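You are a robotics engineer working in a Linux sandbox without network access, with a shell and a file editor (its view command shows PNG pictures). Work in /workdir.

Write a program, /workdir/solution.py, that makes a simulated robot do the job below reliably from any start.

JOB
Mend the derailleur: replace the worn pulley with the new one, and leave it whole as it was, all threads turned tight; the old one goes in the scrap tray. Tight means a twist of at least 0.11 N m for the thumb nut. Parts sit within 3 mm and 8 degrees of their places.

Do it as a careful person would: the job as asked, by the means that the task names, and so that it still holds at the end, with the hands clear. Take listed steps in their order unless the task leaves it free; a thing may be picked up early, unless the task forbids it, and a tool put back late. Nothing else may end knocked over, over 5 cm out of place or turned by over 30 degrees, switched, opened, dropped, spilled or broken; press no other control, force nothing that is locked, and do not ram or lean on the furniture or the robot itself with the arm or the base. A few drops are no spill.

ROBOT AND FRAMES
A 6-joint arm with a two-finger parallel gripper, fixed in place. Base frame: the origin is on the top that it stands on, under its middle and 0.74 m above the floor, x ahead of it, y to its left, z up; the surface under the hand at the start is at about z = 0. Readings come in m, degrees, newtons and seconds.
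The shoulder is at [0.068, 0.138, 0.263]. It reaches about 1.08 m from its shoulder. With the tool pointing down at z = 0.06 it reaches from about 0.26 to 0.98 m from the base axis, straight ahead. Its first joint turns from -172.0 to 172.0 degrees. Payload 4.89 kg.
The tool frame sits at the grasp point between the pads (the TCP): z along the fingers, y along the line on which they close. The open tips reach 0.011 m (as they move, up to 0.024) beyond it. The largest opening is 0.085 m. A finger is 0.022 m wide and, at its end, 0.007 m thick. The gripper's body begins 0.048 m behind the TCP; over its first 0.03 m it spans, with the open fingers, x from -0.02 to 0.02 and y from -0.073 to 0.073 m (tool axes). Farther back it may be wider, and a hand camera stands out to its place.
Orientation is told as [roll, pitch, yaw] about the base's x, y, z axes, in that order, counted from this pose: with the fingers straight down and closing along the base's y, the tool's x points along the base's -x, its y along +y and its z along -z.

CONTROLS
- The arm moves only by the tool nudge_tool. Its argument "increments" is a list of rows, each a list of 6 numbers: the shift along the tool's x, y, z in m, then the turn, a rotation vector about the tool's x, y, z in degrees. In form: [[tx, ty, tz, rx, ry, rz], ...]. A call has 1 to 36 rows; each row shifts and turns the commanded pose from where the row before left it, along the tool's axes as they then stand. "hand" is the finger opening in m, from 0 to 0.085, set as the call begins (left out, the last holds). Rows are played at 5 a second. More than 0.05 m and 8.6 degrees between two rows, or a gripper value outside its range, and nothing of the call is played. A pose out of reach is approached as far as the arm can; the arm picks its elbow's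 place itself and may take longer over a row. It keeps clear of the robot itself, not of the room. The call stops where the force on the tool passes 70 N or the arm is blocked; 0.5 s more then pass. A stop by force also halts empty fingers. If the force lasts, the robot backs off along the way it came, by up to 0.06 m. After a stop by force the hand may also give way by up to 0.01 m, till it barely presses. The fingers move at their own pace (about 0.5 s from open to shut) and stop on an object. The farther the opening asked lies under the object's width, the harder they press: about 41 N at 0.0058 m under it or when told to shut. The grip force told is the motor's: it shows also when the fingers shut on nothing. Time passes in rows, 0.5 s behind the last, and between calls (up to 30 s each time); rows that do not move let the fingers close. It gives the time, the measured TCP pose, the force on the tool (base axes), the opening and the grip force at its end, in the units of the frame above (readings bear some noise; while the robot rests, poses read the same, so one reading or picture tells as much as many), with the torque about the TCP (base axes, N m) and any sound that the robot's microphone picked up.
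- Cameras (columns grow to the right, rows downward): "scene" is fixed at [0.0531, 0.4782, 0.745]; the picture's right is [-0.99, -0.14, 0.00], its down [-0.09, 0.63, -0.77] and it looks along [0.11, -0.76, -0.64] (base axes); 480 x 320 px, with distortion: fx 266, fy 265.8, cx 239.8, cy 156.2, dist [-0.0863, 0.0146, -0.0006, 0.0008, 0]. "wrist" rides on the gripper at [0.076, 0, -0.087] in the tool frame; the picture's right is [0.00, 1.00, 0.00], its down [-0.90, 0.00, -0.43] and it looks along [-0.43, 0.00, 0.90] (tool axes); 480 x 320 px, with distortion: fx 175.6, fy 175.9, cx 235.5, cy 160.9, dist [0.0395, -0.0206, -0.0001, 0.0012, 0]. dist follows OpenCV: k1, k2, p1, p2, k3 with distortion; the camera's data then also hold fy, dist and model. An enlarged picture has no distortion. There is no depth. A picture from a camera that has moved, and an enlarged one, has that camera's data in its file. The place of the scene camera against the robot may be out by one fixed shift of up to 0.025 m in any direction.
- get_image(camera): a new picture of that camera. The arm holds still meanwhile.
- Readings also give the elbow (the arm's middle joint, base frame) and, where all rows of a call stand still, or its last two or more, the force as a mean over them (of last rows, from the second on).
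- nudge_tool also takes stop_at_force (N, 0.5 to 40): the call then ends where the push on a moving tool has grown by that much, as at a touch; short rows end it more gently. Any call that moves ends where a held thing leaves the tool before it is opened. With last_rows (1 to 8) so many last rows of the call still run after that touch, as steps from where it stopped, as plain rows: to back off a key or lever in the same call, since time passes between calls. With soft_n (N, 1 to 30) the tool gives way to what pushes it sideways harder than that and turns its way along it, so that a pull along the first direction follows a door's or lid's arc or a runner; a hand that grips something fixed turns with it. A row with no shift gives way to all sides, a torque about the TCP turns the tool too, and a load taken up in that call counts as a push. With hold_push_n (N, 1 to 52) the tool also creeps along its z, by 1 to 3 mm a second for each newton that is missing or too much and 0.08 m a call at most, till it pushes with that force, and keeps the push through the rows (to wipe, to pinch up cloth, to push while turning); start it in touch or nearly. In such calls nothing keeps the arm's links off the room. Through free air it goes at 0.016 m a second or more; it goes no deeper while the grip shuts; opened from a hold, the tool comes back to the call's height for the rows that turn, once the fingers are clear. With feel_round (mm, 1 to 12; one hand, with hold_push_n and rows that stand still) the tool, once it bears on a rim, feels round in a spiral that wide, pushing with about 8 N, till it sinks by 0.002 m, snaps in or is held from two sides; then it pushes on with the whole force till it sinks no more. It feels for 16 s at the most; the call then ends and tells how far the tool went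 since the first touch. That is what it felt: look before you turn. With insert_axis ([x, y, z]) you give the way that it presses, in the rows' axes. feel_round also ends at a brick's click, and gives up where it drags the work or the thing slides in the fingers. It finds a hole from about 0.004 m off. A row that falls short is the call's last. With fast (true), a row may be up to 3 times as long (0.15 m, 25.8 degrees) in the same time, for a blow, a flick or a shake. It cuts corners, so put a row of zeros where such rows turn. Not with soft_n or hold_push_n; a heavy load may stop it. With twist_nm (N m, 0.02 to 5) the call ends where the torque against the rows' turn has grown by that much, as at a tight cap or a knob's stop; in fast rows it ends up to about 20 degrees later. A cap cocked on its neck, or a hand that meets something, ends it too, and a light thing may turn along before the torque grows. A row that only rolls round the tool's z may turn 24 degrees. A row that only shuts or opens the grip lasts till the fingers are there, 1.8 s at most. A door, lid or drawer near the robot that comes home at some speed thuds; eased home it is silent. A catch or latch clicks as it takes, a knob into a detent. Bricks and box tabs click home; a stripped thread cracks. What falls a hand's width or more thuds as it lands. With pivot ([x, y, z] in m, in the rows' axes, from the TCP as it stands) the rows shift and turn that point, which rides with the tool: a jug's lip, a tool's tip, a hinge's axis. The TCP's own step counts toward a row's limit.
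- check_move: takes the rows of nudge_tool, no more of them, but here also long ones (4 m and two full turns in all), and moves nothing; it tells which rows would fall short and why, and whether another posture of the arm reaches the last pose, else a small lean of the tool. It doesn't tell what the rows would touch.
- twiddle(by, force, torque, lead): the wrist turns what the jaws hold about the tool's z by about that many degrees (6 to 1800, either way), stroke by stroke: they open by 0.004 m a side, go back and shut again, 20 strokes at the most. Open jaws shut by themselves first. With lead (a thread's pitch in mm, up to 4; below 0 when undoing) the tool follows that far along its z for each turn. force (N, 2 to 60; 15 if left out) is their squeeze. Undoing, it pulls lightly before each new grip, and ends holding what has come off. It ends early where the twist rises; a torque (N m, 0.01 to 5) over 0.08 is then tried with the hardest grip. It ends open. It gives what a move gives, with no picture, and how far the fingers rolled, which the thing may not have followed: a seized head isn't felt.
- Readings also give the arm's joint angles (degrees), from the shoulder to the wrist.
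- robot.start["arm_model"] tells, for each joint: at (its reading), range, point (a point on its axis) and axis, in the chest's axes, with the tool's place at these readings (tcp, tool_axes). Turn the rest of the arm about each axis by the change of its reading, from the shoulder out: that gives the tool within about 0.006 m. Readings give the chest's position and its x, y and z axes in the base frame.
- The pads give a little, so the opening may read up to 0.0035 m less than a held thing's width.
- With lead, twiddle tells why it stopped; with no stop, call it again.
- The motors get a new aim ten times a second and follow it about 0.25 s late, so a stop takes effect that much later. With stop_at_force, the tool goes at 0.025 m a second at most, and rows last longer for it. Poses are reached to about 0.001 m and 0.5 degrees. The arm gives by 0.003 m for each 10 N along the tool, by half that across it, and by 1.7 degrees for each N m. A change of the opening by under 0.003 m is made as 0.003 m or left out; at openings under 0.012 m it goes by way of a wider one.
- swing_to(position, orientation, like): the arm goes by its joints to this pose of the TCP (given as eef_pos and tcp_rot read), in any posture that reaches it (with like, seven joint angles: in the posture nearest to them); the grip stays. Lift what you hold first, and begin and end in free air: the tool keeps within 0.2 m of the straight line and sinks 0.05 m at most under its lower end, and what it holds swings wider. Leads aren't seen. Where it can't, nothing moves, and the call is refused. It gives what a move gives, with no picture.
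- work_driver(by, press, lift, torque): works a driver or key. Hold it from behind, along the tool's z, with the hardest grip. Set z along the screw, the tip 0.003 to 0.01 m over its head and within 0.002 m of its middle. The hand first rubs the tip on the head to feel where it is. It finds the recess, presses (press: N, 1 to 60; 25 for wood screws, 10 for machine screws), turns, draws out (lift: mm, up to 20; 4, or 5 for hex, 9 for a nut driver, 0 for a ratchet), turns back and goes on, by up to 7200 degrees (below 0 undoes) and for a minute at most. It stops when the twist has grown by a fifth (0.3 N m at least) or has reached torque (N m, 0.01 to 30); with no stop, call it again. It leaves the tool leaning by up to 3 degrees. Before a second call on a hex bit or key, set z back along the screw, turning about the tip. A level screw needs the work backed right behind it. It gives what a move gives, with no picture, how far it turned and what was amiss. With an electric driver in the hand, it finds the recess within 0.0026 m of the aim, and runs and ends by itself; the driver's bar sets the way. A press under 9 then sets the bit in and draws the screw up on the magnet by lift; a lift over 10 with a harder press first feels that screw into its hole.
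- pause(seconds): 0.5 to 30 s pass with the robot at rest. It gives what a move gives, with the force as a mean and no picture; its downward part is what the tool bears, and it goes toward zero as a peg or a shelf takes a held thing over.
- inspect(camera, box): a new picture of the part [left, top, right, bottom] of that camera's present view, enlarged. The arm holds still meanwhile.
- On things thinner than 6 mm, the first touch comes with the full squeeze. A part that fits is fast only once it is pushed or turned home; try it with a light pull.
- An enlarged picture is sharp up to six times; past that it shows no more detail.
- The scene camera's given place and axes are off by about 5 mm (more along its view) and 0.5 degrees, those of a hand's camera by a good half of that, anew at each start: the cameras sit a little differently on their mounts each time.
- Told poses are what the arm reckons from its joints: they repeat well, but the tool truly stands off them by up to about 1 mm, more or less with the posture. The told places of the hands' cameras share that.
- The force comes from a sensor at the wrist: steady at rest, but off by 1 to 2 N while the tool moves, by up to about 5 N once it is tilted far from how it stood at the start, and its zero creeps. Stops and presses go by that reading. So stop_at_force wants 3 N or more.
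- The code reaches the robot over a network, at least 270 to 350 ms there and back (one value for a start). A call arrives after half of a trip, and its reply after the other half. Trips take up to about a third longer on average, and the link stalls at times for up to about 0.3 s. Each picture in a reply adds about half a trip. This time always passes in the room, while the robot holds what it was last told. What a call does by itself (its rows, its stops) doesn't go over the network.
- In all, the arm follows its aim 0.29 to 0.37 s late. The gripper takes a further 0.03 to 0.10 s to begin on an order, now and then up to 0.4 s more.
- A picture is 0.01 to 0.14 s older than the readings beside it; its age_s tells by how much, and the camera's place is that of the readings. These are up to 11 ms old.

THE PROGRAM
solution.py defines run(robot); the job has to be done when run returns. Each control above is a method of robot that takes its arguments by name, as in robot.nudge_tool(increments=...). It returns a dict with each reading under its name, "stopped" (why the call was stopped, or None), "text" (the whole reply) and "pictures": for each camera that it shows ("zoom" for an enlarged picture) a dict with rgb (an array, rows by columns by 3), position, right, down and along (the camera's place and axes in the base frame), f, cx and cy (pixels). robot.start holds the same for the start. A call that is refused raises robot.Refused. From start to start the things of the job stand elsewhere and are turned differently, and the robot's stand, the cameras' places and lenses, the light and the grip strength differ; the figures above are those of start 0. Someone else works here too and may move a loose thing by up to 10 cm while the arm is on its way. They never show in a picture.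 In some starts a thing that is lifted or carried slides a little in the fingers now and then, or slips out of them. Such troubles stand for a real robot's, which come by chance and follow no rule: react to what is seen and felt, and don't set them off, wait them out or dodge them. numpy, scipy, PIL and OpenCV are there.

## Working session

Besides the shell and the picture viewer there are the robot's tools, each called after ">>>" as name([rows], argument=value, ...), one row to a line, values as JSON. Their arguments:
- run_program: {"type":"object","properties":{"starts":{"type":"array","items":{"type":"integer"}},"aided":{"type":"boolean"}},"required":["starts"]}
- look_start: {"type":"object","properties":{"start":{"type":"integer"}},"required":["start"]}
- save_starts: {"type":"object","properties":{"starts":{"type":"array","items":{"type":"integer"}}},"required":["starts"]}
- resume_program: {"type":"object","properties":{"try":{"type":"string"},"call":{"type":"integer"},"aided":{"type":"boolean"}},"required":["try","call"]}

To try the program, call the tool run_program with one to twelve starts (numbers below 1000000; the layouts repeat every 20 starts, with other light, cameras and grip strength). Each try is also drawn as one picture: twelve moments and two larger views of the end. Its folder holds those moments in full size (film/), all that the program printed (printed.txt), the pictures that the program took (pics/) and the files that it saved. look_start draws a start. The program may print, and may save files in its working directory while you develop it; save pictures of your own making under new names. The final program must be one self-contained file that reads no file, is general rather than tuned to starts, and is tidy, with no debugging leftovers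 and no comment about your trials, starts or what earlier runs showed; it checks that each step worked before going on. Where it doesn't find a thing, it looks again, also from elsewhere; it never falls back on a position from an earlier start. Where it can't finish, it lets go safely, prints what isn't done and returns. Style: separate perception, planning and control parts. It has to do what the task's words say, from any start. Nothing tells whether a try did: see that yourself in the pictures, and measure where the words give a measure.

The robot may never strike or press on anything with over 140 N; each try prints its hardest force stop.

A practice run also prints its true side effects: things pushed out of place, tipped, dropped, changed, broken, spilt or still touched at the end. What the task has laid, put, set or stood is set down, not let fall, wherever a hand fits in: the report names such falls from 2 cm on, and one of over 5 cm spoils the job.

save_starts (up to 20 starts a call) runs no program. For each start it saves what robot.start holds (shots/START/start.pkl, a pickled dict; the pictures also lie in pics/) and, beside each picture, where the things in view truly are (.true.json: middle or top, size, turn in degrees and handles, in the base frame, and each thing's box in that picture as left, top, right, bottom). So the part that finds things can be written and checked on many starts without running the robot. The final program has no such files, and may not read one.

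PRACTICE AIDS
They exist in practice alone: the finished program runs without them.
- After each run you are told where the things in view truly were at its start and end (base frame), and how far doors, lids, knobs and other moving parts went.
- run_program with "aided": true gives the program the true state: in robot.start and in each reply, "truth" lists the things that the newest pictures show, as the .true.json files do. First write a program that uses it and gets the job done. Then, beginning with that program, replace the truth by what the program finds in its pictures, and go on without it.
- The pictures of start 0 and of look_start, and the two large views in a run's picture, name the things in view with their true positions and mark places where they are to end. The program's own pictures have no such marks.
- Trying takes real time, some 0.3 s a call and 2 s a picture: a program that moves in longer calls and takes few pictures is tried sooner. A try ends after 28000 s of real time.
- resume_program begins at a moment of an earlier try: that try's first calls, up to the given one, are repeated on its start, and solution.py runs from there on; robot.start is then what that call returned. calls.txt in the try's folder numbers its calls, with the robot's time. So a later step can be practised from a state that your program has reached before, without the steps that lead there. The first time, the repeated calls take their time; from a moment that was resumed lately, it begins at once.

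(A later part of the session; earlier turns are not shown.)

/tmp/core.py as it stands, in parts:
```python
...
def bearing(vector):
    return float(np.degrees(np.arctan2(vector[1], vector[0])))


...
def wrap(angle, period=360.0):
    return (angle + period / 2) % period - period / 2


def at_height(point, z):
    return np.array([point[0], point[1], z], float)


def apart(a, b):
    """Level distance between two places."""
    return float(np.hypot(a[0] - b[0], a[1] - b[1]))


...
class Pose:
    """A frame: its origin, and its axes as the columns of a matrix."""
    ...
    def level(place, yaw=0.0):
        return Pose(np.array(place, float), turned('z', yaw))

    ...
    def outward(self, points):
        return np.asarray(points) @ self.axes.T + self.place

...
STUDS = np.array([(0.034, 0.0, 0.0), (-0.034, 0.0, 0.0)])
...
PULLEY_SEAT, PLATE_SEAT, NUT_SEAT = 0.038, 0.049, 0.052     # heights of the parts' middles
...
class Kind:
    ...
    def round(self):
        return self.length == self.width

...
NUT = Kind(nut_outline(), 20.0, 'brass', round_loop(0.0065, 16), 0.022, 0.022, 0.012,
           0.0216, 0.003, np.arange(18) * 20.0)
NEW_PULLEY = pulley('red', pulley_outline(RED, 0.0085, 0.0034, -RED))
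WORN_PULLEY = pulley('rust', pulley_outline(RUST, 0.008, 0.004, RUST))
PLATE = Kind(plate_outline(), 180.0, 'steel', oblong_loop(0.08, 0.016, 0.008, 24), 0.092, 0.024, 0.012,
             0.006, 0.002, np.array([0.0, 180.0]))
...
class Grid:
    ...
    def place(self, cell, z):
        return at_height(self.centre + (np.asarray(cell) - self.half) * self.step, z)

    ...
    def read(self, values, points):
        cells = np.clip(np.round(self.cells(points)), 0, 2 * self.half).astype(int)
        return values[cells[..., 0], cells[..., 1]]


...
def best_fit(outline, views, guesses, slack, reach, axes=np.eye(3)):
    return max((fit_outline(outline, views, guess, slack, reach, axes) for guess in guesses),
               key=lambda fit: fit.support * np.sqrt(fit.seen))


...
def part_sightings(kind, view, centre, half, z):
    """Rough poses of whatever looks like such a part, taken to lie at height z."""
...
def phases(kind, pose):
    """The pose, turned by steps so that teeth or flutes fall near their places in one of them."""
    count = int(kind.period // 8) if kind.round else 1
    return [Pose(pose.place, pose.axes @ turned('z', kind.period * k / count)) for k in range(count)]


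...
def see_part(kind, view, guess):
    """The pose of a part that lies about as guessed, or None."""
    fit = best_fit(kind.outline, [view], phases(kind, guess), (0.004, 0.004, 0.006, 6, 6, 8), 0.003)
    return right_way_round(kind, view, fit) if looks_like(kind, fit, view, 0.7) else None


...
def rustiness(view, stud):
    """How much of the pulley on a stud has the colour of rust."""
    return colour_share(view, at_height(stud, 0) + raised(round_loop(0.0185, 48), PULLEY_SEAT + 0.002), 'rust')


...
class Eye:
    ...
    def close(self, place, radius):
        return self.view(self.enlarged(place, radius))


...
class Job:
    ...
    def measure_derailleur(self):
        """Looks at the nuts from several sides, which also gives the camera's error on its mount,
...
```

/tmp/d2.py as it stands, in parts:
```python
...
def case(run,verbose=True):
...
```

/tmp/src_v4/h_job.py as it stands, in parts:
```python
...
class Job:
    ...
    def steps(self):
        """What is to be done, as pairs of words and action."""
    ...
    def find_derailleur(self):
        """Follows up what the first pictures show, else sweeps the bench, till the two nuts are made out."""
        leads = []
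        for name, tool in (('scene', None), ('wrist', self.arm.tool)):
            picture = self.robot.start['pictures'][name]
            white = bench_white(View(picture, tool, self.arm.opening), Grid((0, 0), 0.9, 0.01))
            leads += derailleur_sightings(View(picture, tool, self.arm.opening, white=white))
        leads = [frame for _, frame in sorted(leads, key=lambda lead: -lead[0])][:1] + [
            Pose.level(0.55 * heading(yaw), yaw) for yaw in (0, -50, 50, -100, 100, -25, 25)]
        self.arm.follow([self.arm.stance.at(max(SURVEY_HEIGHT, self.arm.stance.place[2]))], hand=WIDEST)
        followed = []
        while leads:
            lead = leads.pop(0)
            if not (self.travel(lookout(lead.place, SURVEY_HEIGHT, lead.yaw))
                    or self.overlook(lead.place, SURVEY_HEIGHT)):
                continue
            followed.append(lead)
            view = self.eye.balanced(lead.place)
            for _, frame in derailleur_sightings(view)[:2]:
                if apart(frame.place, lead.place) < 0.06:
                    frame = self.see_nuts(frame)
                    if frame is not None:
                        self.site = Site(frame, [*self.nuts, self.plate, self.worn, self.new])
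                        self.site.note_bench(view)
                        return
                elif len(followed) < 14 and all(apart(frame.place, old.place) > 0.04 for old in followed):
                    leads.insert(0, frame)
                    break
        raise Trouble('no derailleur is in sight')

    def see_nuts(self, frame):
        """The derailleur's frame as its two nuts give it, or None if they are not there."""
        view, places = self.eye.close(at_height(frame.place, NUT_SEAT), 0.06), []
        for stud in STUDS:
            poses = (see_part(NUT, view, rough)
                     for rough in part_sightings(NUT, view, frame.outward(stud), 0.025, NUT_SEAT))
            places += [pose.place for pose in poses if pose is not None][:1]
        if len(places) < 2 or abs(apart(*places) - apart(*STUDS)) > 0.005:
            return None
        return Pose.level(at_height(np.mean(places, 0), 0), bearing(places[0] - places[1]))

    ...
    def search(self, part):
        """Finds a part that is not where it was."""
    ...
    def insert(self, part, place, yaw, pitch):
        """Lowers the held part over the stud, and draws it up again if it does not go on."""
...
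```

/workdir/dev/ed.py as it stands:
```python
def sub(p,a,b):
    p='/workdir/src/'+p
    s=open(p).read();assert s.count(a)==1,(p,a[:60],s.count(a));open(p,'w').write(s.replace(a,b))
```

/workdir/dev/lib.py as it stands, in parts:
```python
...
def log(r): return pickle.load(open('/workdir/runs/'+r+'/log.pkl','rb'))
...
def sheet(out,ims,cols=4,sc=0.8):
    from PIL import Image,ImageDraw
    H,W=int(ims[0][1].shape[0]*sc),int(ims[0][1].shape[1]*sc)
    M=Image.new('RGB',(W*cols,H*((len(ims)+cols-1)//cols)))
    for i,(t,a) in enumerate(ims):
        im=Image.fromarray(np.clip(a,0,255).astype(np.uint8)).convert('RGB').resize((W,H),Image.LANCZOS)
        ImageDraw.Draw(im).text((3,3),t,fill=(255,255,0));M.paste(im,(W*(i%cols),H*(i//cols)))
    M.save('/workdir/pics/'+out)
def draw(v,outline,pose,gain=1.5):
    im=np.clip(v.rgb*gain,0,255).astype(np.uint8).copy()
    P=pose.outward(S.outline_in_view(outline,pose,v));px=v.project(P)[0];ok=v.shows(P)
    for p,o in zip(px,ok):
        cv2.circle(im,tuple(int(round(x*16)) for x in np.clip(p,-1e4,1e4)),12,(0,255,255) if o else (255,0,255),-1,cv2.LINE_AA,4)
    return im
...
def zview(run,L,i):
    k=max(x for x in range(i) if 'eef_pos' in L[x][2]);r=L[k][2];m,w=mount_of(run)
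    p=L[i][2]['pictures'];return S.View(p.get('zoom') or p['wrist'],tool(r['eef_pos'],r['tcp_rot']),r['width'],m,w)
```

```bash
cd /workdir && cat src/b_things.py dev/ed.py dev/build.py dev/brief.py
```

```text
# ======================================================================================
# What the things measure
# ======================================================================================

# The hand, in the tool frame.
TOOL_DOWN = np.diag([-1.0, 1.0, -1.0])
WIDEST = 0.085
CAMERA_BOX = ((0.05, -0.025, -0.11), (0.102, 0.025, -0.068))


def finger_reach(opening):
    """How far the fingertips reach beyond the TCP; they swing forward as they close."""
    return np.sqrt(0.0575 ** 2 - (opening / 2 - 0.0055) ** 2) - 0.033


def hand_boxes(opening):
    """Boxes in the tool frame that enclose palm, links and fingers."""
    tip, pad = finger_reach(opening), opening / 2
    side = [(0.0115, pad - 0.0002, pad + 0.0075, tip - 0.04, tip),
            (0.008, pad + 0.004, pad + 0.016, tip - 0.04, tip - 0.011)]
    for share in np.linspace(0, 1, 5):
        z = np.interp(share, (0, 1), (tip - 0.045, -0.075))
        side.append((0.016 + 0.004 * share, np.interp(share, (0, 1), (pad + 0.001, 0.007)),
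                     np.interp(share, (0, 1), (pad + 0.02, 0.06)), z - 0.008, z + 0.006))
    boxes = [((-0.035, -0.04, -0.14), (0.035, 0.04, -0.07))]
    for x, inner, outer, back, front in side:
        boxes += [((-x, inner, back), (x, outer, front)), ((-x, -outer, back), (x, -inner, front))]
    return np.array(boxes)


# The derailleur on its stand, in a frame under the middle of the cage with x along the cage.
STUDS = np.array([(0.034, 0.0, 0.0), (-0.034, 0.0, 0.0)])
STUD_TOP = 0.056
PULLEY_SEAT, PLATE_SEAT, NUT_SEAT = 0.038, 0.049, 0.052     # heights of the parts' middles
THREAD_START = 0.057                                        # the same of a nut that is just free
THREAD_PITCH = 0.0008
COLLAR_RADIUS = 0.006                                       # under a nut's knob
PLATE_CORE = -0.0045                                        # the plate's sheet, from the middle of sheet and rib
STAND_MIDDLE, STAND_SIZE, STAND_TOP = np.array([-0.016, -0.021, 0.0]), (0.186, 0.104), 0.005
DERAILLEUR_BARS = (                                         # two ends, radius and height
    ((-0.034, 0.0), (0.034, 0.0), 0.016, 0.033),
    ((0.003, -0.057), (-0.075, -0.045), 0.015, 0.053),
    ((-0.075, -0.045), (-0.034, 0.0), 0.012, 0.036),
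    ((0.034, 0.0), (0.034, 0.0), 0.004, STUD_TOP),
    ((-0.034, 0.0), (-0.034, 0.0), 0.004, STUD_TOP))
LINKAGE_MIDDLE = np.array([-0.036, -0.051, 0.05])           # a steel bar, much like the plate to look at
TRAY_SIZE, TRAY_FLOOR, TRAY_RIM = (0.117, 0.087), 0.004, 0.028

# Colour weights under which an edge shows as a fall from the thing to what lies beside it.
BRASS = np.array([0.4, 0.6, -1.0])
RED = np.array([1.0, -0.6, -0.4])
RUST = np.array([1.6, -0.8, -0.8])
STEEL = np.array([-0.3, 0.3, 1.0])
PAPER = np.array([0.8, 0.5, -0.3])


@dataclass
class Outline:
    """Points along a thing's upright walls, in its own frame."""
    points: np.ndarray      # x, y
    normals: np.ndarray     # x, y, out of the material
    levels: np.ndarray      # z of the wall's upper and lower edge
    weights: np.ndarray     # colour weights
    one_way: np.ndarray     # whether the colour always falls outward
    solid: np.ndarray       # whether the wall counts to the thing, or only its nearer edge shows

    @staticmethod
    def along(loop, levels, weights, one_way=True, solid=False, hole=False):
        """From a closed counter-clockwise loop."""
        run = np.roll(loop, -1, 0) - np.roll(loop, 1, 0)
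        normals = np.stack([run[:, 1], -run[:, 0]], 1) / np.linalg.norm(run, axis=1, keepdims=True)
        count = len(loop)
        return Outline(loop, -normals if hole else normals, np.tile(levels, (count, 1)),
                       np.tile(weights, (count, 1)), np.full(count, one_way), np.full(count, solid))

    def __add__(self, other):
        return Outline(*(np.concatenate(pair) for pair in zip(vars(self).values(), vars(other).values())))

    def only(self, keep):
        return Outline(*(values[keep] for values in vars(self).values()))


def round_loop(radius, count, centre=(0.0, 0.0)):
    """A loop whose radius is a number or a function of the angle."""
    angles = (np.arange(count) + 0.5) * 360 / count
    radii = radius(angles) if callable(radius) else radius
    return np.stack([radii * np.cos(np.radians(angles)), radii * np.sin(np.radians(angles))], 1) + centre


def oblong_loop(length, width, corner, count):
    """A rectangle with rounded corners, evenly sampled."""
    arc = round_loop(corner, 80)
    loop = arc + np.sign(arc) * (length / 2 - corner, width / 2 - corner)
    loop = np.vstack([loop, loop[:1]])
    way = np.concatenate([[0], np.cumsum(np.linalg.norm(np.diff(loop, axis=0), axis=1))])
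    stops = np.arange(count) * way[-1] / count
    return np.stack([np.interp(stops, way, loop[:, k]) for k in (0, 1)], 1)


def raised(loop, z):
    return np.column_stack([loop, np.full(len(loop), z)])


def nut_outline():
    """A fluted knob over a short collar."""
    flutes = round_loop(lambda angle: 0.01078 + 0.00027 * np.cos(np.radians(18 * angle)), 144)
    return (Outline.along(flutes, (0.006, -0.004), BRASS, solid=True)
            + Outline.along(round_loop(0.00272, 24), (0.006, -0.006), BRASS, hole=True))


def pulley_outline(colour, bush_radius, bush_top, bush_colour):
    def tooth(angle):
        return np.interp(np.abs(wrap(angle, 360 / 11)), (0, 2, 4, 6, 8, 10, 16.4),
                         (0.0252, 0.02493, 0.02408, 0.02273, 0.02083, 0.01998, 0.019))
    teeth = Outline.along(round_loop(tooth, 264), (0.001, -0.001), colour, solid=True)
    return (teeth.only(np.linalg.norm(teeth.points, axis=1) > 0.0203)
            + Outline.along(round_loop(bush_radius, 40), (bush_top, -bush_top), bush_colour))


def plate_outline(solid=False):
    """A flat bar with two holes; its middle lies in the rib on top of it."""
    faces = (-0.003, -0.006)
    outline = Outline.along(oblong_loop(0.0917, 0.0239, 0.01195, 140), faces, STEEL, one_way=False, solid=solid)
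    for stud in STUDS:
        outline += Outline.along(round_loop(0.00275, 20, stud[:2]), faces, STEEL, one_way=False, hole=True)
    return outline


def tray_outline():
    """The rim, and the label on the floor."""
    return (Outline.along(oblong_loop(*TRAY_SIZE, 0.01, 110), (TRAY_RIM,) * 2, STEEL, one_way=False)
            + Outline.along(oblong_loop(0.0705, 0.019, 0.0005, 70), (TRAY_FLOOR,) * 2, PAPER))


@dataclass(eq=False)
class Kind:
    """A sort of part. Its frame lies in its middle, with z along its bore."""
    outline: Outline
    period: float           # turn after which the outline repeats
    colour: str
    skin: np.ndarray        # level points that show that colour
    length: float
    width: float
    height: float
    grip_width: float
    grip_depth: float       # how far under the middle the fingertips go
    grip_yaws: np.ndarray   # tool yaws, against the part's, at which the pads bear evenly

    @property
    def round(self):
        return self.length == self.width

    def hull(self):
        loop = oblong_loop(self.length, self.width, self.width / 2, 36)
        return np.vstack([raised(loop * share, side * self.height / 2)
                          for side in (-1, 1) for share in (1.0, 0.6, 0.2)])


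def pulley(colour, outline):
    return Kind(outline, 360 / 11, colour, round_loop(0.014, 16), 0.05, 0.05, 0.01,
                0.0485, 0.004, 90 + np.arange(22) * 180 / 11)


NUT = Kind(nut_outline(), 20.0, 'brass', round_loop(0.0065, 16), 0.022, 0.022, 0.012,
           0.0216, 0.003, np.arange(18) * 20.0)
NEW_PULLEY = pulley('red', pulley_outline(RED, 0.0085, 0.0034, -RED))
WORN_PULLEY = pulley('rust', pulley_outline(RUST, 0.008, 0.004, RUST))
PLATE = Kind(plate_outline(), 180.0, 'steel', oblong_loop(0.08, 0.016, 0.008, 24), 0.092, 0.024, 0.012,
             0.006, 0.002, np.array([0.0, 180.0]))
LEANING_PLATE = plate_outline() + plate_outline(solid=True)     # both edges of its raised wall show
TRAY = tray_outline()


@dataclass(eq=False)
class Part:
    name: str
    kind: Kind
    pose: Pose = None       # where it was last seen or left
    stud: int = None        # the stud that it belongs on; the plate goes on both


def sub(p,a,b):
    p='/workdir/src/'+p
    s=open(p).read();assert s.count(a)==1,(p,a[:60],s.count(a));open(p,'w').write(s.replace(a,b))
import glob,sys
src=''.join(open(f).read() for f in sorted(glob.glob('/workdir/src/[a-z]_*.py')))
if 'final' not in sys.argv:
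    src+=open('/workdir/dev/suffix.py').read()
    for f in sys.argv[1:]: src+=open(f).read()
compile(src,'solution.py','exec');open('/workdir/solution.py','w').write(src);print(src.count('\n'),'lines')
import sys,glob,re
# prints the lines of a trace that tell of anything out of the usual
for pat in sys.argv[1:]:
  for d in sorted(glob.glob('/workdir/runs/'+pat)):
    try: L=open(d+'/steps.txt').read().split('\n')
    except Exception: continue
    out=[]
    for l in L:
        s=l.strip()
        odd='!!' in s or '-> False' in s or ' search(' in s or (' spot(' in s and s.endswith('None')) or 'Error' in s
        m=re.search(r'see_hold\(\) -> True hold \[(.*?), (.*?), (.*?)\] world .* t([\d.]+) F',s)
        if m and (abs(float(m[1]))>1.5 or float(m[4])>2.5 or not(16<float(m[3])<24.5)): odd=True
        m=re.search(r'spot\(.*?P\[(.*?), (.*?), .*-> P\[(.*?), (.*?), .* t([\d.]+)$',s)
        if m and (abs(float(m[1])-float(m[3]))+abs(float(m[2])-float(m[4]))>14 or float(m[5])>3): odd=True
        if odd: out.append('   '+l[:190])
    print(d.split('/')[-1],[l for l in L if 'withdraw' in l][-1:],L[-2]);print('\n'.join(out[:14])) if out else None
```

```bash
cd /workdir && cat > /tmp/e1.py <<'EOF'
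import sys;sys.path.insert(0,'/workdir/dev')
from ed import sub
sub('h_job.py','''                elif len(followed) < 14 and all(apart(frame.place, old.place) > 0.04 for old in followed):
                    leads.insert(0, frame)
                    break
''','''                    continue
                visits = sum(apart(frame.place, old.place) < 0.04 for old in followed)
                if visits < 3 and len(followed) < 20:
                    leads.insert(0, Pose.level(frame.place, frame.yaw + 35 * visits))
                    break
''')
sub('h_job.py','''        view, places = self.eye.close(at_height(frame.place, NUT_SEAT), 0.06), []
        for stud in STUDS:
            poses = (see_part(NUT, view, rough)
                     for rough in part_sightings(NUT, view, frame.outward(stud), 0.025, NUT_SEAT))
            places += [pose.place for pose in poses if pose is not None][:1]
''','''        view = self.eye.close(at_height(frame.place, NUT_SEAT), 0.06)
        places = [pose.place for stud in STUDS
                  for pose in part_sightings(NUT, view, frame.outward(stud), 0.025, NUT_SEAT)[:1]]
''')
EOF
python /tmp/e1.py && sed -n 78,115p src/h_job.py && cat > /tmp/d3.py <<'EOF'
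import sys;sys.path.insert(0,'/tmp')
from d2 import *
for run in sorted(glob.glob('/workdir/runs/03[125]_*')):
    run=os.path.basename(run)
    txt=open('/workdir/runs/%s/steps.txt'%run).read()
    m=re.search(r'measure_derailleur.* P\[([-\d.]+), ([-\d.]+), 0.0\] y([-\d.]+)',txt)
    for i,frame,v,res in case(run):
        places=[p.place for stud in STUDS for p in part_sightings(NUT,v,frame.outward(stud),0.025,NUT_SEAT)[:1]]
        s=''
        if len(places)==2:
            f=Pose.level(at_height(np.mean(places,0),0),bearing(places[0]-places[1]))
            s='gap err %.1f'%((apart(*places)-0.068)*1e3)
            if m: s+=' pos err %.1f yaw err %.1f'%(np.hypot(f.place[0]*1e3-float(m[1]),f.place[1]*1e3-float(m[2])),wrap(f.yaw-float(m[3])))
        print(run[4:],i,len(places),s)
EOF
python /tmp/d3.py
```

```text
        return False

    def lookouts(self, place):
        """Places and heights to search from: near a place at first, then all over the site."""
        spread = ((0.0, 0.08), (0.2, 0.05), (0.1, 0.22), (0.1, -0.08), (-0.12, 0.12), (0.33, 0.0))
        return ([(place, 0.14), (place, 0.25)]
                + [(self.site.frame.outward((*offset, 0.0)), 0.27) for offset in spread])

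    # ---- Finding things ----

    def find_derailleur(self):
        """Follows up what the first pictures show, else sweeps the bench, till the two nuts are made out."""
        leads = []
        for name, tool in (('scene', None), ('wrist', self.arm.tool)):
            picture = self.robot.start['pictures'][name]
            white = bench_white(View(picture, tool, self.arm.opening), Grid((0, 0), 0.9, 0.01))
            leads += derailleur_sightings(View(picture, tool, self.arm.opening, white=white))
        leads = [frame for _, frame in sorted(leads, key=lambda lead: -lead[0])][:1] + [
            Pose.level(0.55 * heading(yaw), yaw) for yaw in (0, -50, 50, -100, 100, -25, 25)]
        self.arm.follow([self.arm.stance.at(max(SURVEY_HEIGHT, self.arm.stance.place[2]))], hand=WIDEST)
        followed = []
        while leads:
            lead = leads.pop(0)
            if not (self.travel(lookout(lead.place, SURVEY_HEIGHT, lead.yaw))
                    or self.overlook(lead.place, SURVEY_HEIGHT)):
                continue
            followed.append(lead)
            view = self.eye.balanced(lead.place)
            for _, frame in derailleur_sightings(view)[:2]:
                if apart(frame.place, lead.place) < 0.06:
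                    frame = self.see_nuts(frame)
                    if frame is not None:
                        self.site = Site(frame, [*self.nuts, self.plate, self.worn, self.new])
                        self.site.note_bench(view)
                        return
                    continue
                visits = sum(apart(frame.place, old.place) < 0.04 for old in followed)
                if visits < 3 and len(followed) < 20:
start254 5 2 gap err 1.0 pos err 1.7 yaw err -0.1
start256 5 2 gap err 2.0 pos err 3.0 yaw err -0.1
start257 5 2 gap err 1.0 pos err 1.9 yaw err 0.2
start259 5 2 gap err 0.0 pos err 2.2 yaw err -0.1
start300 5 2 gap err 2.0 pos err 7.3 yaw err -0.2
start301 8 2 gap err 2.0 pos err 4.2 yaw err 0.5
start302 5 2 gap err 1.0 pos err 1.3 yaw err 0.6
start303 5 2 gap err 1.4 pos err 1.6 yaw err -0.2
start304 5 2 gap err 2.0 pos err 1.5 yaw err 0.0
start305 5 2 gap err -0.0 pos err 2.3 yaw err 0.1
start306 5 2 gap err 1.0 pos err 6.0 yaw err 0.1
start307 5 2 gap err 0.0 pos err 0.3 yaw err 0.0
start308 5 2 gap err 0.0 pos err 3.6 yaw err 0.1
start309 5 2 gap err 1.0 pos err 3.9 yaw err 0.3
start310 5 2 gap err 1.0 pos err 1.4 yaw err 0.0
start311 5 2 gap err 1.0 pos err 2.9 yaw err 0.0
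start312 5 2 gap err 1.0
start312 6 0 
start313 5 2 gap err 1.4 pos err 0.7 yaw err -0.1
start314 5 2 gap err 2.0 pos err 1.5 yaw err -0.1
start314 9 2 gap err 2.0 pos err 2.5 yaw err -0.1
start315 5 2 gap err 1.4 pos err 4.0 yaw err -0.1
start316 5 2 gap err 2.0 pos err 3.4 yaw err 0.0
start317 5 2 gap err -0.0 pos err 4.2 yaw err 0.2
start318 5 2 gap err 0.7 pos err 3.2 yaw err 0.4
start319 5 2 gap err 1.0 pos err 4.2 yaw err 0.1
start321 5 2 gap err 1.0 pos err 1.0 yaw err 0.2
start324 5 2 gap err -0.0 pos err 1.2 yaw err 0.0
start329 5 2 gap err 1.0 pos err 1.2 yaw err -0.1
start331 5 2 gap err 1.0 pos err 2.1 yaw err -0.1
```

```bash
cd /workdir && cat > /tmp/d4.py <<'EOF'
import sys;sys.path.insert(0,'/tmp')
from d2 import *
from multiprocessing import Pool
def one(run):
    txt=open('/workdir/runs/%s/steps.txt'%run).read()
    m=re.search(r'#(\d+) t\d+ measure_derailleur.* P\[([-\d.]+), ([-\d.]+), 0.0\] y([-\d.]+)',txt)
    if not m: return run+' -'
    L=log(run);a=int(m[1]);b=int(re.search(r'#(\d+) t\d+ move\(',txt)[1])
    sv=int(re.search(r'#(\d+) t\d+ survey',txt)[1])
    frame=Pose.level((float(m[2])/1e3,float(m[3])/1e3,0),float(m[4]))
    s='views %d |'%sum(L[i][0]=='get_image' for i in range(sv,a));n=0;rust=np.zeros(2)
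    for i in range(a,b):
        if L[i][0]=='inspect':
            v=zview(run,L,i);g=frame.outward(STUDS[n%2])
            rs=part_sightings(NUT,v,at_height(g,NUT_SEAT),0.02,NUT_SEAT)
            if rs:
                fit=best_fit(NUT.outline,[v],phases(NUT,rs[0]),(0.004,0.004,0.006,6,6,8),0.003)
                s+=' %.2f'%fit.support;rust[n%2]+=rustiness(v,fit.pose.place)
            else: s+=' none'
            n+=1
    s+=' rust %s'%np.round(rust,2)
    # spots
    sup={}
    kinds={'first thumb nut':NUT,'second thumb nut':NUT,'cage plate':PLATE,'worn pulley':WORN_PULLEY,'new pulley':NEW_PULLEY}
    for q in re.finditer(r'#(\d+) t\d+ spot\(([a-z ]+), .*-> P\[([-\d.]+), ([-\d.]+), ([-\d.]+)\] y([-\d.]+) t([\d.]+)',txt):
        if float(q[7])>5: continue
        k=kinds[q[2]];v=zview(run,L,int(q[1]));g=Pose.level(np.array([float(q[j]) for j in (3,4,5)])/1e3,float(q[6]))
        fit=best_fit(k.outline,[v],phases(k,g),(0.004,0.004,0.006,6,6,8),0.003)
        sup.setdefault(q[2].split()[-1] if k is NUT or k is PLATE else q[2].split()[0],[]).append(fit.support)
    s+=' | '+' '.join('%s %.2f'%(k,min(x)) for k,x in sup.items())
    return run[9:]+' '+s
runs=[os.path.basename(r) for r in sorted(glob.glob('/workdir/runs/03[125]_*'))]
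with Pool(4) as p:
    for s in p.map(one,runs): print(s)
EOF
OMP_NUM_THREADS=1 timeout 550 python /tmp/d4.py; nproc
```

```text
254 views 2 | 0.96 0.95 0.98 0.97 0.98 0.98 rust [1.48 0.02] | nut 0.83 plate 0.91 worn 0.86 new 0.83
256 views 2 | 0.97 0.98 0.98 0.96 0.98 0.96 rust [1.46 0.  ] | nut 0.95 plate 0.86 worn 0.91 new 0.84
257 views 2 | 0.97 0.94 0.98 0.95 0.98 0.98 rust [1.46 0.  ] | nut 0.84 plate 0.89 worn 0.87 new 0.84
259 views 2 | 0.96 0.97 0.98 0.96 0.99 0.98 rust [1.46 0.  ] | nut 0.86 plate 0.90 worn 0.84 new 0.79
300 views 2 | 0.99 0.98 0.98 0.99 0.98 0.98 rust [1.34 0.07] | nut 0.95 plate 0.87 worn 0.92 new 0.86
301 views 2 | 0.98 1.00 0.97 0.99 0.98 0.97 rust [1.46 0.02] | nut 0.82 plate 0.87 worn 0.83 new 0.79
302 views 2 | 0.96 0.99 0.98 0.97 0.98 0.97 rust [1.46 0.  ] | nut 0.96 plate 0.91 worn 0.94 new 0.90
303 views 2 | 0.97 0.98 0.97 1.00 0.98 0.98 rust [1.4  0.04] | nut 0.88 plate 0.91 worn 0.90 new 0.85
304 views 2 | 0.96 0.98 0.99 0.96 0.99 0.97 rust [1.48 0.04] | nut 0.96 plate 0.92 worn 0.80 new 0.91
305 views 2 | 0.96 0.98 0.98 0.98 0.98 0.96 rust [1.46 0.04] | nut 0.94 plate 0.91 worn 0.90 new 0.88
306 views 2 | 0.98 1.00 0.97 0.96 0.99 0.98 rust [1.5  0.05] | nut 0.83 plate 0.87 worn 0.86 new 0.88
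307 views 2 | 0.98 0.43 0.98 0.95 0.98 0.97 rust [1.46 0.02] | nut 0.83 plate 0.87 worn 0.89 new 0.84
308 views 2 | 0.99 0.41 0.98 0.98 0.98 0.98 rust [1.44 0.02] | nut 0.91 plate 0.88 worn 0.86 new 0.86
309 views 2 | 0.96 0.98 0.98 0.97 0.99 0.98 rust [1.46 0.04] | nut 0.83 plate 0.93 worn 0.80 new 0.89
310 views 2 | 0.96 0.95 0.98 0.96 0.98 0.98 rust [1.46 0.  ] | nut 0.82 plate 0.92 worn 0.83 new 0.79
311 views 2 | 0.97 0.96 0.98 0.97 0.99 0.98 rust [1.42 0.  ] | nut 0.83 plate 0.91 worn 0.87 new 0.86
035_start312 -
313 views 2 | 0.98 0.46 0.98 0.95 0.99 0.97 rust [1.44 0.  ] | nut 0.85 plate 0.92 worn 0.88 new 0.80
314 views 2 | 0.97 0.96 0.98 0.99 0.98 0.97 rust [1.42 0.  ] | nut 0.85 plate 0.94 worn 0.81 new 0.85
315 views 2 | 0.97 0.97 0.99 0.97 0.98 0.97 rust [1.46 0.04] | nut 0.96 plate 0.91 worn 0.86 new 0.84
316 views 2 | 0.99 0.98 0.98 0.98 0.98 0.97 rust [1.46 0.04] | nut 0.84 plate 0.90 worn 0.84 new 0.82
317 views 2 | 0.99 0.96 0.99 0.96 0.99 0.99 rust [1.48 0.  ] | nut 0.92 plate 0.88 worn 0.85 new 0.86
318 views 2 | 0.97 0.42 0.98 1.00 0.98 0.99 rust [1.44 0.04] | nut 0.83 plate 0.90 worn 0.84 new 0.85
319 views 2 | 0.98 0.97 0.98 0.97 0.98 0.98 rust [1.46 0.04] | nut 0.82 plate 0.89 worn 0.86 new 0.79
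321 views 2 | 0.96 0.46 0.98 0.98 0.98 0.96 rust [1.46 0.  ] | nut 0.84 plate 0.90 worn 0.84 new 0.85
324 views 2 | 0.98 0.96 0.98 0.99 0.99 0.97 rust [1.46 0.04] | nut 0.86 plate 0.90 worn 0.82 new 0.91
329 views 2 | 0.96 0.43 0.98 0.99 0.98 0.96 rust [1.46 0.04] | nut 0.82 plate 0.90 worn 0.77 new 0.89
331 views 2 | 0.97 0.96 0.98 0.97 0.98 0.99 rust [1.46 0.04] | nut 0.83 plate 0.91 worn 0.83 new 0.87
2
```

```bash
cd /workdir && cat > /tmp/d5.py <<'EOF'
import sys;sys.path.insert(0,'/tmp')
from d2 import *
ims=[]
for run in ('032_start307','035_start313','035_start329'):
    txt=open('/workdir/runs/%s/steps.txt'%run).read()
    m=re.search(r'#(\d+) t\d+ measure_derailleur.* P\[([-\d.]+), ([-\d.]+), 0.0\] y([-\d.]+)',txt)
    L=log(run);a=int(m[1]);frame=Pose.level((float(m[2])/1e3,float(m[3])/1e3,0),float(m[4]))
    i=[i for i in range(a,a+60) if L[i][0]=='inspect'][1]
    v=zview(run,L,i);g=frame.outward(STUDS[1])
    rs=part_sightings(NUT,v,at_height(g,NUT_SEAT),0.02,NUT_SEAT)
    fit=best_fit(NUT.outline,[v],phases(NUT,rs[0]),(0.004,0.004,0.006,6,6,8),0.003)
    print(run,len(rs),np.round((rs[0].place-g)*1e3,1),np.round((fit.pose.place-g)*1e3,1),fit.support,fit.seen)
    ims.append((run,draw(v,NUT.outline,fit.pose,1.2)))
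sheet('look.png',ims,3,0.9)
EOF
python /tmp/d5.py
```

```text
032_start307 2 [ 2.  2. 52.] [ 6.3  5.7 38. ] 0.43452380952380953 1.0
035_start313 2 [ 2.  2. 52.] [ 6.1  5.9 37.9] 0.4642857142857143 1.0
035_start329 2 [ 0.  3. 52.] [ 0.6  9.2 37.2] 0.43452380952380953 1.0
```

View /workdir/pics/look.png

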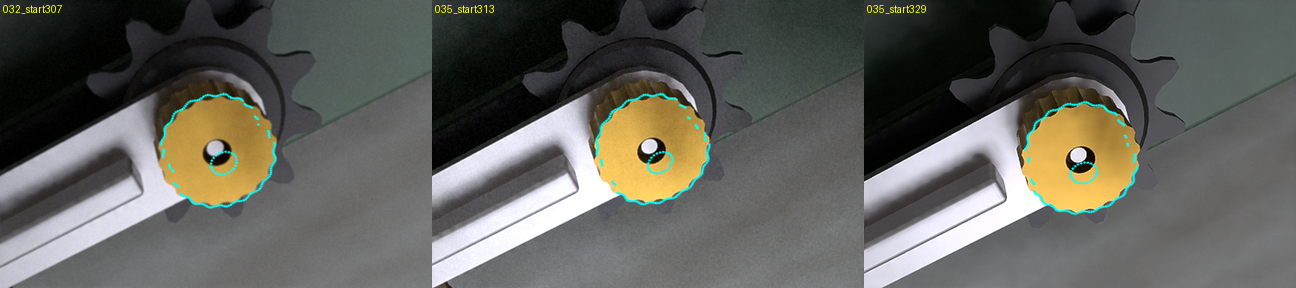

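```bash
cd /workdir && python dev/build.py && rm -rf /tmp/src_v5 && cp -r src /tmp/src_v5
```

```text
1950 lines
```

>>> run_program(starts=[332,352,334,333,320,322,323,325,326,327,328,330])

```text
start 332: the program ran to its end; ended at 1005 s after 571 calls; force stops 0; side effects: none; picture: runs/036_start332/film.png
truly, at the start (base frame, m): upper pulley middle [0.19, 0.586, 0.038], turned -90.0 degrees; new pulley middle [0.154, 0.76, 0.005], turned 4.0 degrees; cage plate middle [0.19, 0.62, 0.049], turned -90.0 degrees; thumb nut middle [0.19, 0.654, 0.052], turned -90.0 degrees; thumb nut middle [0.19, 0.586, 0.052], turned -90.0 degrees; worn pulley middle [0.19, 0.654, 0.038], turned -90.0 degrees; scrap tray top [0.264, 0.769, 0.004], turned 91.0 degrees
truly, at the end (base frame, m): upper pulley middle [0.19, 0.586, 0.038], turned -90.0 degrees; new pulley middle [0.19, 0.654, 0.038], turned -98.0 degrees; cage plate middle [0.19, 0.621, 0.049], turned -90.0 degrees; thumb nut middle [0.19, 0.654, 0.052], turned 121.0 degrees; thumb nut middle [0.19, 0.586, 0.052], turned 151.0 degrees; worn pulley middle [0.265, 0.77, 0.009], turned -23.0 degrees; scrap tray top [0.264, 0.769, 0.004], turned 91.0 degrees; scrap tray middle [0.264, 0.769, 0.014], turned 91.0 degrees; leaflet middle [0.49, 0.569, 0.133], turned -85.0 degrees
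The derailleur is mended.

start 352: the program ran to its end; ended at 954 s after 526 calls; force stops 0; side effects: none; picture: runs/036_start352/film.png
truly, at the start (base frame, m): upper pulley middle [0.19, 0.586, 0.038], turned -90.0 degrees; new pulley middle [0.154, 0.76, 0.005], turned 4.0 degrees; cage plate middle [0.19, 0.62, 0.049], turned -90.0 degrees; thumb nut middle [0.19, 0.654, 0.052], turned -90.0 degrees; thumb nut middle [0.19, 0.586, 0.052], turned -90.0 degrees; worn pulley middle [0.19, 0.654, 0.038], turned -90.0 degrees; scrap tray top [0.264, 0.769, 0.004], turned 91.0 degrees; leaflet middle [0.49, 0.569, 0.133], turned -85.0 degrees; lid middle [0.53, 0.02, 0.173], turned -70.0 degrees; spray can middle [0.53, 0.02, 0.089], turned -70.0 degrees
truly, at the end (base frame, m): upper pulley middle [0.19, 0.586, 0.038], turned -90.0 degrees; new pulley middle [0.19, 0.654, 0.038], turned -98.0 degrees; cage plate middle [0.19, 0.62, 0.049], turned -90.0 degrees; thumb nut middle [0.19, 0.654, 0.052], turned -63.0 degrees; thumb nut middle [0.19, 0.586, 0.052], turned -46.0 degrees; worn pulley middle [0.265, 0.77, 0.009], turned -24.0 degrees; scrap tray top [0.264, 0.769, 0.004], turned 91.0 degrees; scrap tray middle [0.264, 0.769, 0.014], turned 91.0 degrees; leaflet middle [0.49, 0.569, 0.133], turned -85.0 degrees
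The derailleur is mended.

start 334: the program ran to its end; ended at 1069 s after 589 calls; force stops 0; side effects: none; picture: runs/036_start334/film.png
truly, at the start (base frame, m): upper pulley middle [0.286, -0.19, 0.038], turned 180.0 degrees; new pulley middle [0.485, -0.216, 0.005], turned 18.0 degrees; cage plate middle [0.32, -0.19, 0.049], turned 180.0 degrees; thumb nut middle [0.354, -0.19, 0.052], turned 180.0 degrees; thumb nut middle [0.286, -0.19, 0.052], turned 180.0 degrees; worn pulley middle [0.354, -0.19, 0.038], turned 180.0 degrees; scrap tray top [0.62, -0.17, 0.004], turned 180.0 degrees; leaflet middle [0.397, -0.49, 0.133], turned -177.0 degrees
truly, at the end (base frame, m): upper pulley middle [0.286, -0.19, 0.038], turned -180.0 degrees; new pulley middle [0.354, -0.19, 0.038], turned -74.0 degrees; cage plate middle [0.32, -0.19, 0.049], turned -179.0 degrees; thumb nut middle [0.354, -0.19, 0.052], turned -55.0 degrees; thumb nut middle [0.286, -0.19, 0.052], turned 50.0 degrees; worn pulley middle [0.62, -0.17, 0.009], turned -114.0 degrees; scrap tray top [0.62, -0.17, 0.004], turned 180.0 degrees; scrap tray middle [0.62, -0.17, 0.014], turned 180.0 degrees; leaflet middle [0.397, -0.49, 0.133], turned -177.0 degrees
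the first thumb nut: it slipped out of the fingers
the first thumb nut: it was put down for a better grip
The derailleur is mended.

start 333: the program ran to its end; ended at 1219 s after 599 calls; force stops 0; side effects: none; picture: runs/036_start333/film.png
truly, at the start (base frame, m): upper pulley middle [0.139, -0.266, 0.038], turned 135.0 degrees; new pulley middle [0.26, -0.335, 0.005], turned 119.0 degrees; cage plate middle [0.163, -0.29, 0.049], turned 135.0 degrees; thumb nut middle [0.187, -0.314, 0.052], turned 135.0 degrees; thumb nut middle [0.139, -0.266, 0.052], turned 135.0 degrees; worn pulley middle [0.187, -0.314, 0.038], turned 135.0 degrees; scrap tray top [0.389, -0.488, 0.004], turned 135.0 degrees; leaflet middle [0.002, -0.421, 0.133], turned 134.0 degrees
truly, at the end (base frame, m): upper pulley middle [0.139, -0.266, 0.038], turned 135.0 degrees; new pulley middle [0.187, -0.314, 0.038], turned 94.0 degrees; cage plate middle [0.163, -0.29, 0.049], turned 135.0 degrees; thumb nut middle [0.187, -0.314, 0.052], turned 179.0 degrees; thumb nut middle [0.139, -0.266, 0.052], turned 168.0 degrees; worn pulley middle [0.389, -0.488, 0.009], turned -159.0 degrees; scrap tray top [0.389, -0.488, 0.004], turned 135.0 degrees; scrap tray middle [0.389, -0.488, 0.014], turned 135.0 degrees; leaflet middle [0.002, -0.421, 0.133], turned 134.0 degrees
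The derailleur is mended.

start 320: the program ran to its end; ended at 967 s after 531 calls; force stops 0; side effects: none; picture: runs/036_start320/film.png
truly, at the start (base frame, m): upper pulley middle [0.336, -0.09, 0.038], turned 180.0 degrees; new pulley middle [0.55, 0.024, 0.005], turned -42.0 degrees; cage plate middle [0.37, -0.09, 0.049], turned 180.0 degrees; thumb nut middle [0.404, -0.09, 0.052], turned 180.0 degrees; thumb nut middle [0.336, -0.09, 0.052], turned 180.0 degrees; worn pulley middle [0.404, -0.09, 0.038], turned 180.0 degrees; scrap tray top [0.67, -0.07, 0.004], turned 180.0 degrees; leaflet middle [0.246, -0.327, 0.133], turned 180.0 degrees
truly, at the end (base frame, m): upper pulley middle [0.336, -0.09, 0.038], turned -180.0 degrees; new pulley middle [0.404, -0.09, 0.038], turned -139.0 degrees; cage plate middle [0.37, -0.09, 0.049], turned -180.0 degrees; thumb nut middle [0.404, -0.09, 0.052], turned -150.0 degrees; thumb nut middle [0.336, -0.09, 0.052], turned -136.0 degrees; worn pulley middle [0.67, -0.071, 0.009], turned -114.0 degrees; scrap tray top [0.67, -0.07, 0.004], turned -180.0 degrees; scrap tray middle [0.67, -0.07, 0.014], turned -180.0 degrees
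The derailleur is mended.

start 322: the program ran to its end; ended at 979 s after 530 calls; force stops 0; side effects: none; picture: runs/036_start322/film.png
truly, at the start (base frame, m): upper pulley middle [0.586, -0.19, 0.038], turned 180.0 degrees; new pulley middle [0.761, -0.206, 0.005], turned 4.0 degrees; cage plate middle [0.62, -0.19, 0.049], turned 180.0 degrees; thumb nut middle [0.654, -0.19, 0.052], turned 180.0 degrees; thumb nut middle [0.586, -0.19, 0.052], turned 180.0 degrees; worn pulley middle [0.654, -0.19, 0.038], turned 180.0 degrees; scrap tray top [0.871, -0.247, 0.004], turned -114.0 degrees; leaflet middle [0.57, -0.427, 0.133], turned -174.0 degrees
truly, at the end (base frame, m): upper pulley middle [0.586, -0.19, 0.038], turned 180.0 degrees; new pulley middle [0.654, -0.19, 0.038], turned 24.0 degrees; cage plate middle [0.62, -0.19, 0.049], turned -180.0 degrees; thumb nut middle [0.654, -0.19, 0.052], turned -152.0 degrees; thumb nut middle [0.586, -0.19, 0.052], turned -136.0 degrees; worn pulley middle [0.872, -0.249, 0.009], turned 132.0 degrees; scrap tray top [0.871, -0.247, 0.004], turned -114.0 degrees; scrap tray middle [0.871, -0.247, 0.014], turned -114.0 degrees; leaflet middle [0.57, -0.427, 0.133], turned -174.0 degrees; steel parts dish middle [1.18, -0.53, 0.021], turned -173.0 degrees
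The derailleur is mended.

start 323: the program ran to its end; ended at 977 s after 533 calls; force stops 0; side effects: none; picture: runs/036_start323/film.png
truly, at the start (base frame, m): upper pulley middle [0.351, -0.478, 0.038], turned 135.0 degrees; new pulley middle [0.5, -0.599, 0.005], turned -34.0 degrees; cage plate middle [0.375, -0.502, 0.049], turned 135.0 degrees; thumb nut middle [0.399, -0.526, 0.052], turned 135.0 degrees; thumb nut middle [0.351, -0.478, 0.052], turned 135.0 degrees; worn pulley middle [0.399, -0.526, 0.038], turned 135.0 degrees; scrap tray top [0.573, -0.694, 0.004], turned 31.0 degrees
truly, at the end (base frame, m): upper pulley middle [0.351, -0.478, 0.038], turned 135.0 degrees; new pulley middle [0.399, -0.525, 0.038], turned -21.0 degrees; cage plate middle [0.375, -0.502, 0.049], turned 135.0 degrees; thumb nut middle [0.399, -0.526, 0.052], turned 166.0 degrees; thumb nut middle [0.351, -0.478, 0.052], turned -179.0 degrees; worn pulley middle [0.571, -0.696, 0.009], turned 97.0 degrees; scrap tray top [0.573, -0.694, 0.004], turned 31.0 degrees; scrap tray middle [0.573, -0.694, 0.014], turned 31.0 degrees; leaflet middle [0.189, -0.657, 0.133], turned 150.0 degrees
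The derailleur is mended.

start 325: the program ran to its end; ended at 985 s after 551 calls; force stops 0; side effects: none; picture: runs/036_start325/film.png
truly, at the start (base frame, m): upper pulley middle [0.386, -0.19, 0.038], turned 180.0 degrees; new pulley middle [0.534, -0.166, 0.005], turned 103.0 degrees; cage plate middle [0.42, -0.19, 0.049], turned 180.0 degrees; thumb nut middle [0.454, -0.19, 0.052], turned 180.0 degrees; thumb nut middle [0.386, -0.19, 0.052], turned 180.0 degrees; worn pulley middle [0.454, -0.19, 0.038], turned 180.0 degrees; scrap tray top [0.645, -0.106, 0.004], turned 100.0 degrees; scrap tray middle [0.645, -0.106, 0.014], turned 100.0 degrees; leaflet middle [0.305, -0.407, 0.133], turned 166.0 degrees
truly, at the end (base frame, m): upper pulley middle [0.386, -0.19, 0.038], turned 180.0 degrees; new pulley middle [0.454, -0.19, 0.038], turned 90.0 degrees; cage plate middle [0.421, -0.19, 0.049], turned 180.0 degrees; thumb nut middle [0.454, -0.19, 0.052], turned -173.0 degrees; thumb nut middle [0.386, -0.19, 0.052], turned 51.0 degrees; worn pulley middle [0.646, -0.108, 0.009], turned 166.0 degrees; scrap tray top [0.645, -0.106, 0.004], turned 100.0 degrees; scrap tray middle [0.645, -0.106, 0.014], turned 100.0 degrees
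The derailleur is mended.

start 326: the program ran to its end; ended at 985 s after 527 calls; force stops 0; side effects: none; picture: runs/036_start326/film.png
truly, at the start (base frame, m): upper pulley middle [0.336, -0.19, 0.038], turned 180.0 degrees; new pulley middle [0.527, -0.115, 0.005], turned 71.0 degrees; cage plate middle [0.37, -0.19, 0.049], turned 180.0 degrees; thumb nut middle [0.404, -0.19, 0.052], turned 180.0 degrees; thumb nut middle [0.336, -0.19, 0.052], turned 180.0 degrees; worn pulley middle [0.404, -0.19, 0.038], turned 180.0 degrees; scrap tray top [0.626, -0.168, 0.004], turned -99.0 degrees; leaflet middle [0.368, -0.407, 0.133], turned -164.0 degrees
truly, at the end (base frame, m): upper pulley middle [0.336, -0.19, 0.038], turned -180.0 degrees; new pulley middle [0.404, -0.19, 0.038], turned 74.0 degrees; cage plate middle [0.37, -0.19, 0.049], turned -180.0 degrees; thumb nut middle [0.404, -0.19, 0.052], turned -156.0 degrees; thumb nut middle [0.336, -0.19, 0.052], turned -135.0 degrees; worn pulley middle [0.627, -0.171, 0.009], turned 147.0 degrees; scrap tray top [0.626, -0.168, 0.004], turned -99.0 degrees; scrap tray middle [0.626, -0.168, 0.014], turned -99.0 degrees; leaflet middle [0.368, -0.407, 0.133], turned -164.0 degrees
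The derailleur is mended.

start 327: the program ran to its end; ended at 950 s after 537 calls; force stops 0; side effects: none; picture: runs/036_start327/film.png
truly, at the start (base frame, m): upper pulley middle [0.421, -0.407, 0.038], turned 135.0 degrees; new pulley middle [0.528, -0.642, 0.005], turned 152.0 degrees; cage plate middle [0.445, -0.431, 0.049], turned 135.0 degrees; thumb nut middle [0.47, -0.455, 0.052], turned 135.0 degrees; thumb nut middle [0.421, -0.407, 0.052], turned 135.0 degrees; worn pulley middle [0.47, -0.455, 0.038], turned 135.0 degrees; scrap tray top [0.672, -0.629, 0.004], turned 135.0 degrees; leaflet middle [0.306, -0.64, 0.133], turned 135.0 degrees
truly, at the end (base frame, m): upper pulley middle [0.422, -0.407, 0.038], turned 135.0 degrees; cage plate middle [0.445, -0.432, 0.049], turned 135.0 degrees; thumb nut middle [0.421, -0.407, 0.052], turned 139.0 degrees; worn pulley middle [0.672, -0.63, 0.009], turned -160.0 degrees; scrap tray top [0.672, -0.629, 0.004], turned 135.0 degrees; scrap tray middle [0.672, -0.629, 0.014], turned 135.0 degrees; leaflet middle [0.306, -0.64, 0.133], turned 135.0 degrees
The derailleur is mended.

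start 328: the program ran to its end; ended at 969 s after 548 calls; force stops 0; side effects: none; picture: runs/036_start328/film.png
truly, at the start (base frame, m): upper pulley middle [0.421, -0.407, 0.038], turned 135.0 degrees; new pulley middle [0.534, -0.531, 0.005], turned 173.0 degrees; cage plate middle [0.445, -0.431, 0.049], turned 135.0 degrees; thumb nut middle [0.47, -0.455, 0.052], turned 135.0 degrees; thumb nut middle [0.421, -0.407, 0.052], turned 135.0 degrees; worn pulley middle [0.47, -0.455, 0.038], turned 135.0 degrees; scrap tray top [0.672, -0.629, 0.004], turned 135.0 degrees; leaflet middle [0.224, -0.627, 0.133], turned 125.0 degrees
truly, at the end (base frame, m): worn pulley middle [0.671, -0.631, 0.009], turned -159.0 degrees; scrap tray top [0.672, -0.629, 0.004], turned 135.0 degrees; scrap tray middle [0.672, -0.629, 0.014], turned 135.0 degrees
The derailleur is mended.

start 330: the program ran to its end; ended at 946 s after 531 calls; force stops 0; side effects: none; picture: runs/036_start330/film.png
truly, at the start (base frame, m): upper pulley middle [0.336, -0.14, 0.038], turned 180.0 degrees; new pulley middle [0.53, -0.08, 0.005], turned 162.0 degrees; cage plate middle [0.37, -0.14, 0.049], turned 180.0 degrees; thumb nut middle [0.404, -0.14, 0.052], turned 180.0 degrees; worn pulley middle [0.404, -0.14, 0.038], turned 180.0 degrees; scrap tray top [0.67, -0.12, 0.004], turned 180.0 degrees; scrap tray middle [0.67, -0.12, 0.014], turned 180.0 degrees; leaflet middle [0.329, -0.396, 0.133], turned -179.0 degrees
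truly, at the end (base frame, m): upper pulley middle [0.336, -0.14, 0.038], turned 180.0 degrees; cage plate middle [0.37, -0.14, 0.049], turned -180.0 degrees; worn pulley middle [0.671, -0.12, 0.009], turned -114.0 degrees; scrap tray top [0.67, -0.12, 0.004], turned 180.0 degrees; scrap tray middle [0.67, -0.12, 0.014], turned 180.0 degrees
The derailleur is mended.
```

```bash
cd /workdir && python dev/brief.py '036*' | cut -c1-170 | head -50; for d in runs/036_*; do echo $d $(grep -h ' tighten(' $d/steps.txt | sed 's/.*-> //'); done
```

```text
036_start320 ['#530 t962 withdraw() -> None'] cpu 14 s
036_start322 ['#529 t974 withdraw() -> None'] cpu 13 s
036_start323 ['#532 t972 withdraw() -> None'] cpu 13 s
036_start325 ['#550 t980 withdraw() -> None'] cpu 14 s
     #326 t551 spot(second thumb nut, P[368.4, -98.2, 6.0] y73.8 t0.0) -> None
     #327 t551 search(second thumb nut) -> None
      #535 t959 tighten(B(-28..28 p0), 0.001) -> False T[0.0, 0.17, 0.02, 0.01]
036_start326 ['#526 t980 withdraw() -> None'] cpu 14 s
036_start327 ['#536 t945 withdraw() -> None'] cpu 14 s
036_start328 ['#547 t964 withdraw() -> None'] cpu 14 s
     #285 t502 spot(new pulley, P[530.6, -529.7, 12.0] y0.0 t0.0) -> None
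     #286 t502 search(new pulley) -> None
036_start330 ['#530 t941 withdraw() -> None'] cpu 14 s
036_start332 ['#570 t1000 withdraw() -> None'] cpu 14 s
     #332 t557 spot(second thumb nut, P[109.1, 510.4, 6.0] y151.3 t0.0) -> None
     #333 t557 search(second thumb nut) -> None
036_start333 ['#598 t1214 withdraw() -> None'] cpu 15 s
     #331 t639 see_hold() -> True hold [0.1, -0.1, 13.4] world P[185.9, -313.6, 71.9] y28.5 t1.3 F[0.5, 0.7, -0.5] w0.0484 g32.1
      #335 t646 see_hold() -> True hold [0.5, -0.3, 13.6] world P[186.6, -312.9, 38.5] y28.6 t1.0 F[0.5, 0.2, -0.2] w0.0484 g32.3
     #482 t994 spot(first thumb nut, P[319.1, -285.6, 6.0] y27.5 t0.0) -> None
     #483 t994 search(first thumb nut) -> None
036_start334 ['#588 t1064 withdraw() -> None'] cpu 16 s
    #447 t798 mount(first thumb nut) !! LetGo('it slipped out of the fingers')
    #450 t801 search(first thumb nut) -> None
     #455 t806 spot(first thumb nut, P[417.2, -197.5, 12.0] y0.0 t0.0) -> P[416.0, -194.5, 11.0] y12.0 t90.1
     #459 t814 spot(first thumb nut, P[416.0, -194.5, 11.0] y12.0 t90.1) -> P[416.4, -196.9, 11.1] y11.9 t90.9
     #464 t821 spot(first thumb nut, P[416.4, -196.9, 11.1] y11.9 t90.9) -> P[416.3, -196.3, 11.0] y12.0 t89.6
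      #472 t833 see_hold() -> True hold [-0.0, -0.2, 21.4] world P[416.6, -196.7, 10.8] y12.0 t89.6 F[0.03, 0.19, 0.39] w0.0216 g32.1
    #474 t837 mount(first thumb nut) !! LetGo('it was put down for a better grip')
       #477 t842 see_hold() -> True hold [-0.3, -0.3, 22.3] world P[452.4, -188.7, 47.6] y67.9 t46.3 F[-0.5, 3.1, 0.5] w0.0216 g32.5
036_start352 ['#525 t949 withdraw() -> None'] cpu 14 s
runs/036_start320 True T[0.14, 0.0, 0.2, 0.24] True T[0.13, 0.0, 0.17, 0.19]
runs/036_start322 True T[0.13, 0.01, 0.16, 0.26] True T[0.08, 0.0, 0.19, 0.17]
runs/036_start323 True T[0.15, 0.03, 0.22, 0.21] True T[0.12, 0.04, 0.2, 0.22]
runs/036_start325 True T[0.11, 0.0, 0.19, 0.2] False T[0.0, 0.17, 0.02, 0.01] True T[0.11, 0.0, 0.26, 0.21]
runs/036_start326 True T[0.13, 0.02, 0.21, 0.3] True T[0.17, 0.01, 0.22, 0.23]
runs/036_start327 True T[0.1, -0.01, 0.17, 0.22] True T[0.17, 0.11, 0.17, 0.18]
runs/036_start328 True T[0.12, 0.01, 0.2, 0.29] True T[0.1, 0.01, 0.22, 0.2]
runs/036_start330 True T[0.12, 0.0, 0.16, 0.2] True T[0.02, 0.14, 0.19, 0.22]
runs/036_start332 True T[0.11, 0.02, 0.2, 0.25] True T[0.13, 0.18, 0.16, 0.23]
runs/036_start333 True T[0.0, 0.11, 0.18, 0.2] True T[0.11, -0.01, 0.19, 0.2]
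runs/036_start334 True T[0.15, 0.0, 0.22, 0.21] True T[0.12, 0.16, 0.19, 0.27]
runs/036_start352 True T[0.11, 0.01, 0.2, 0.27] True T[0.1, 0.0, 0.15, 0.21]
```

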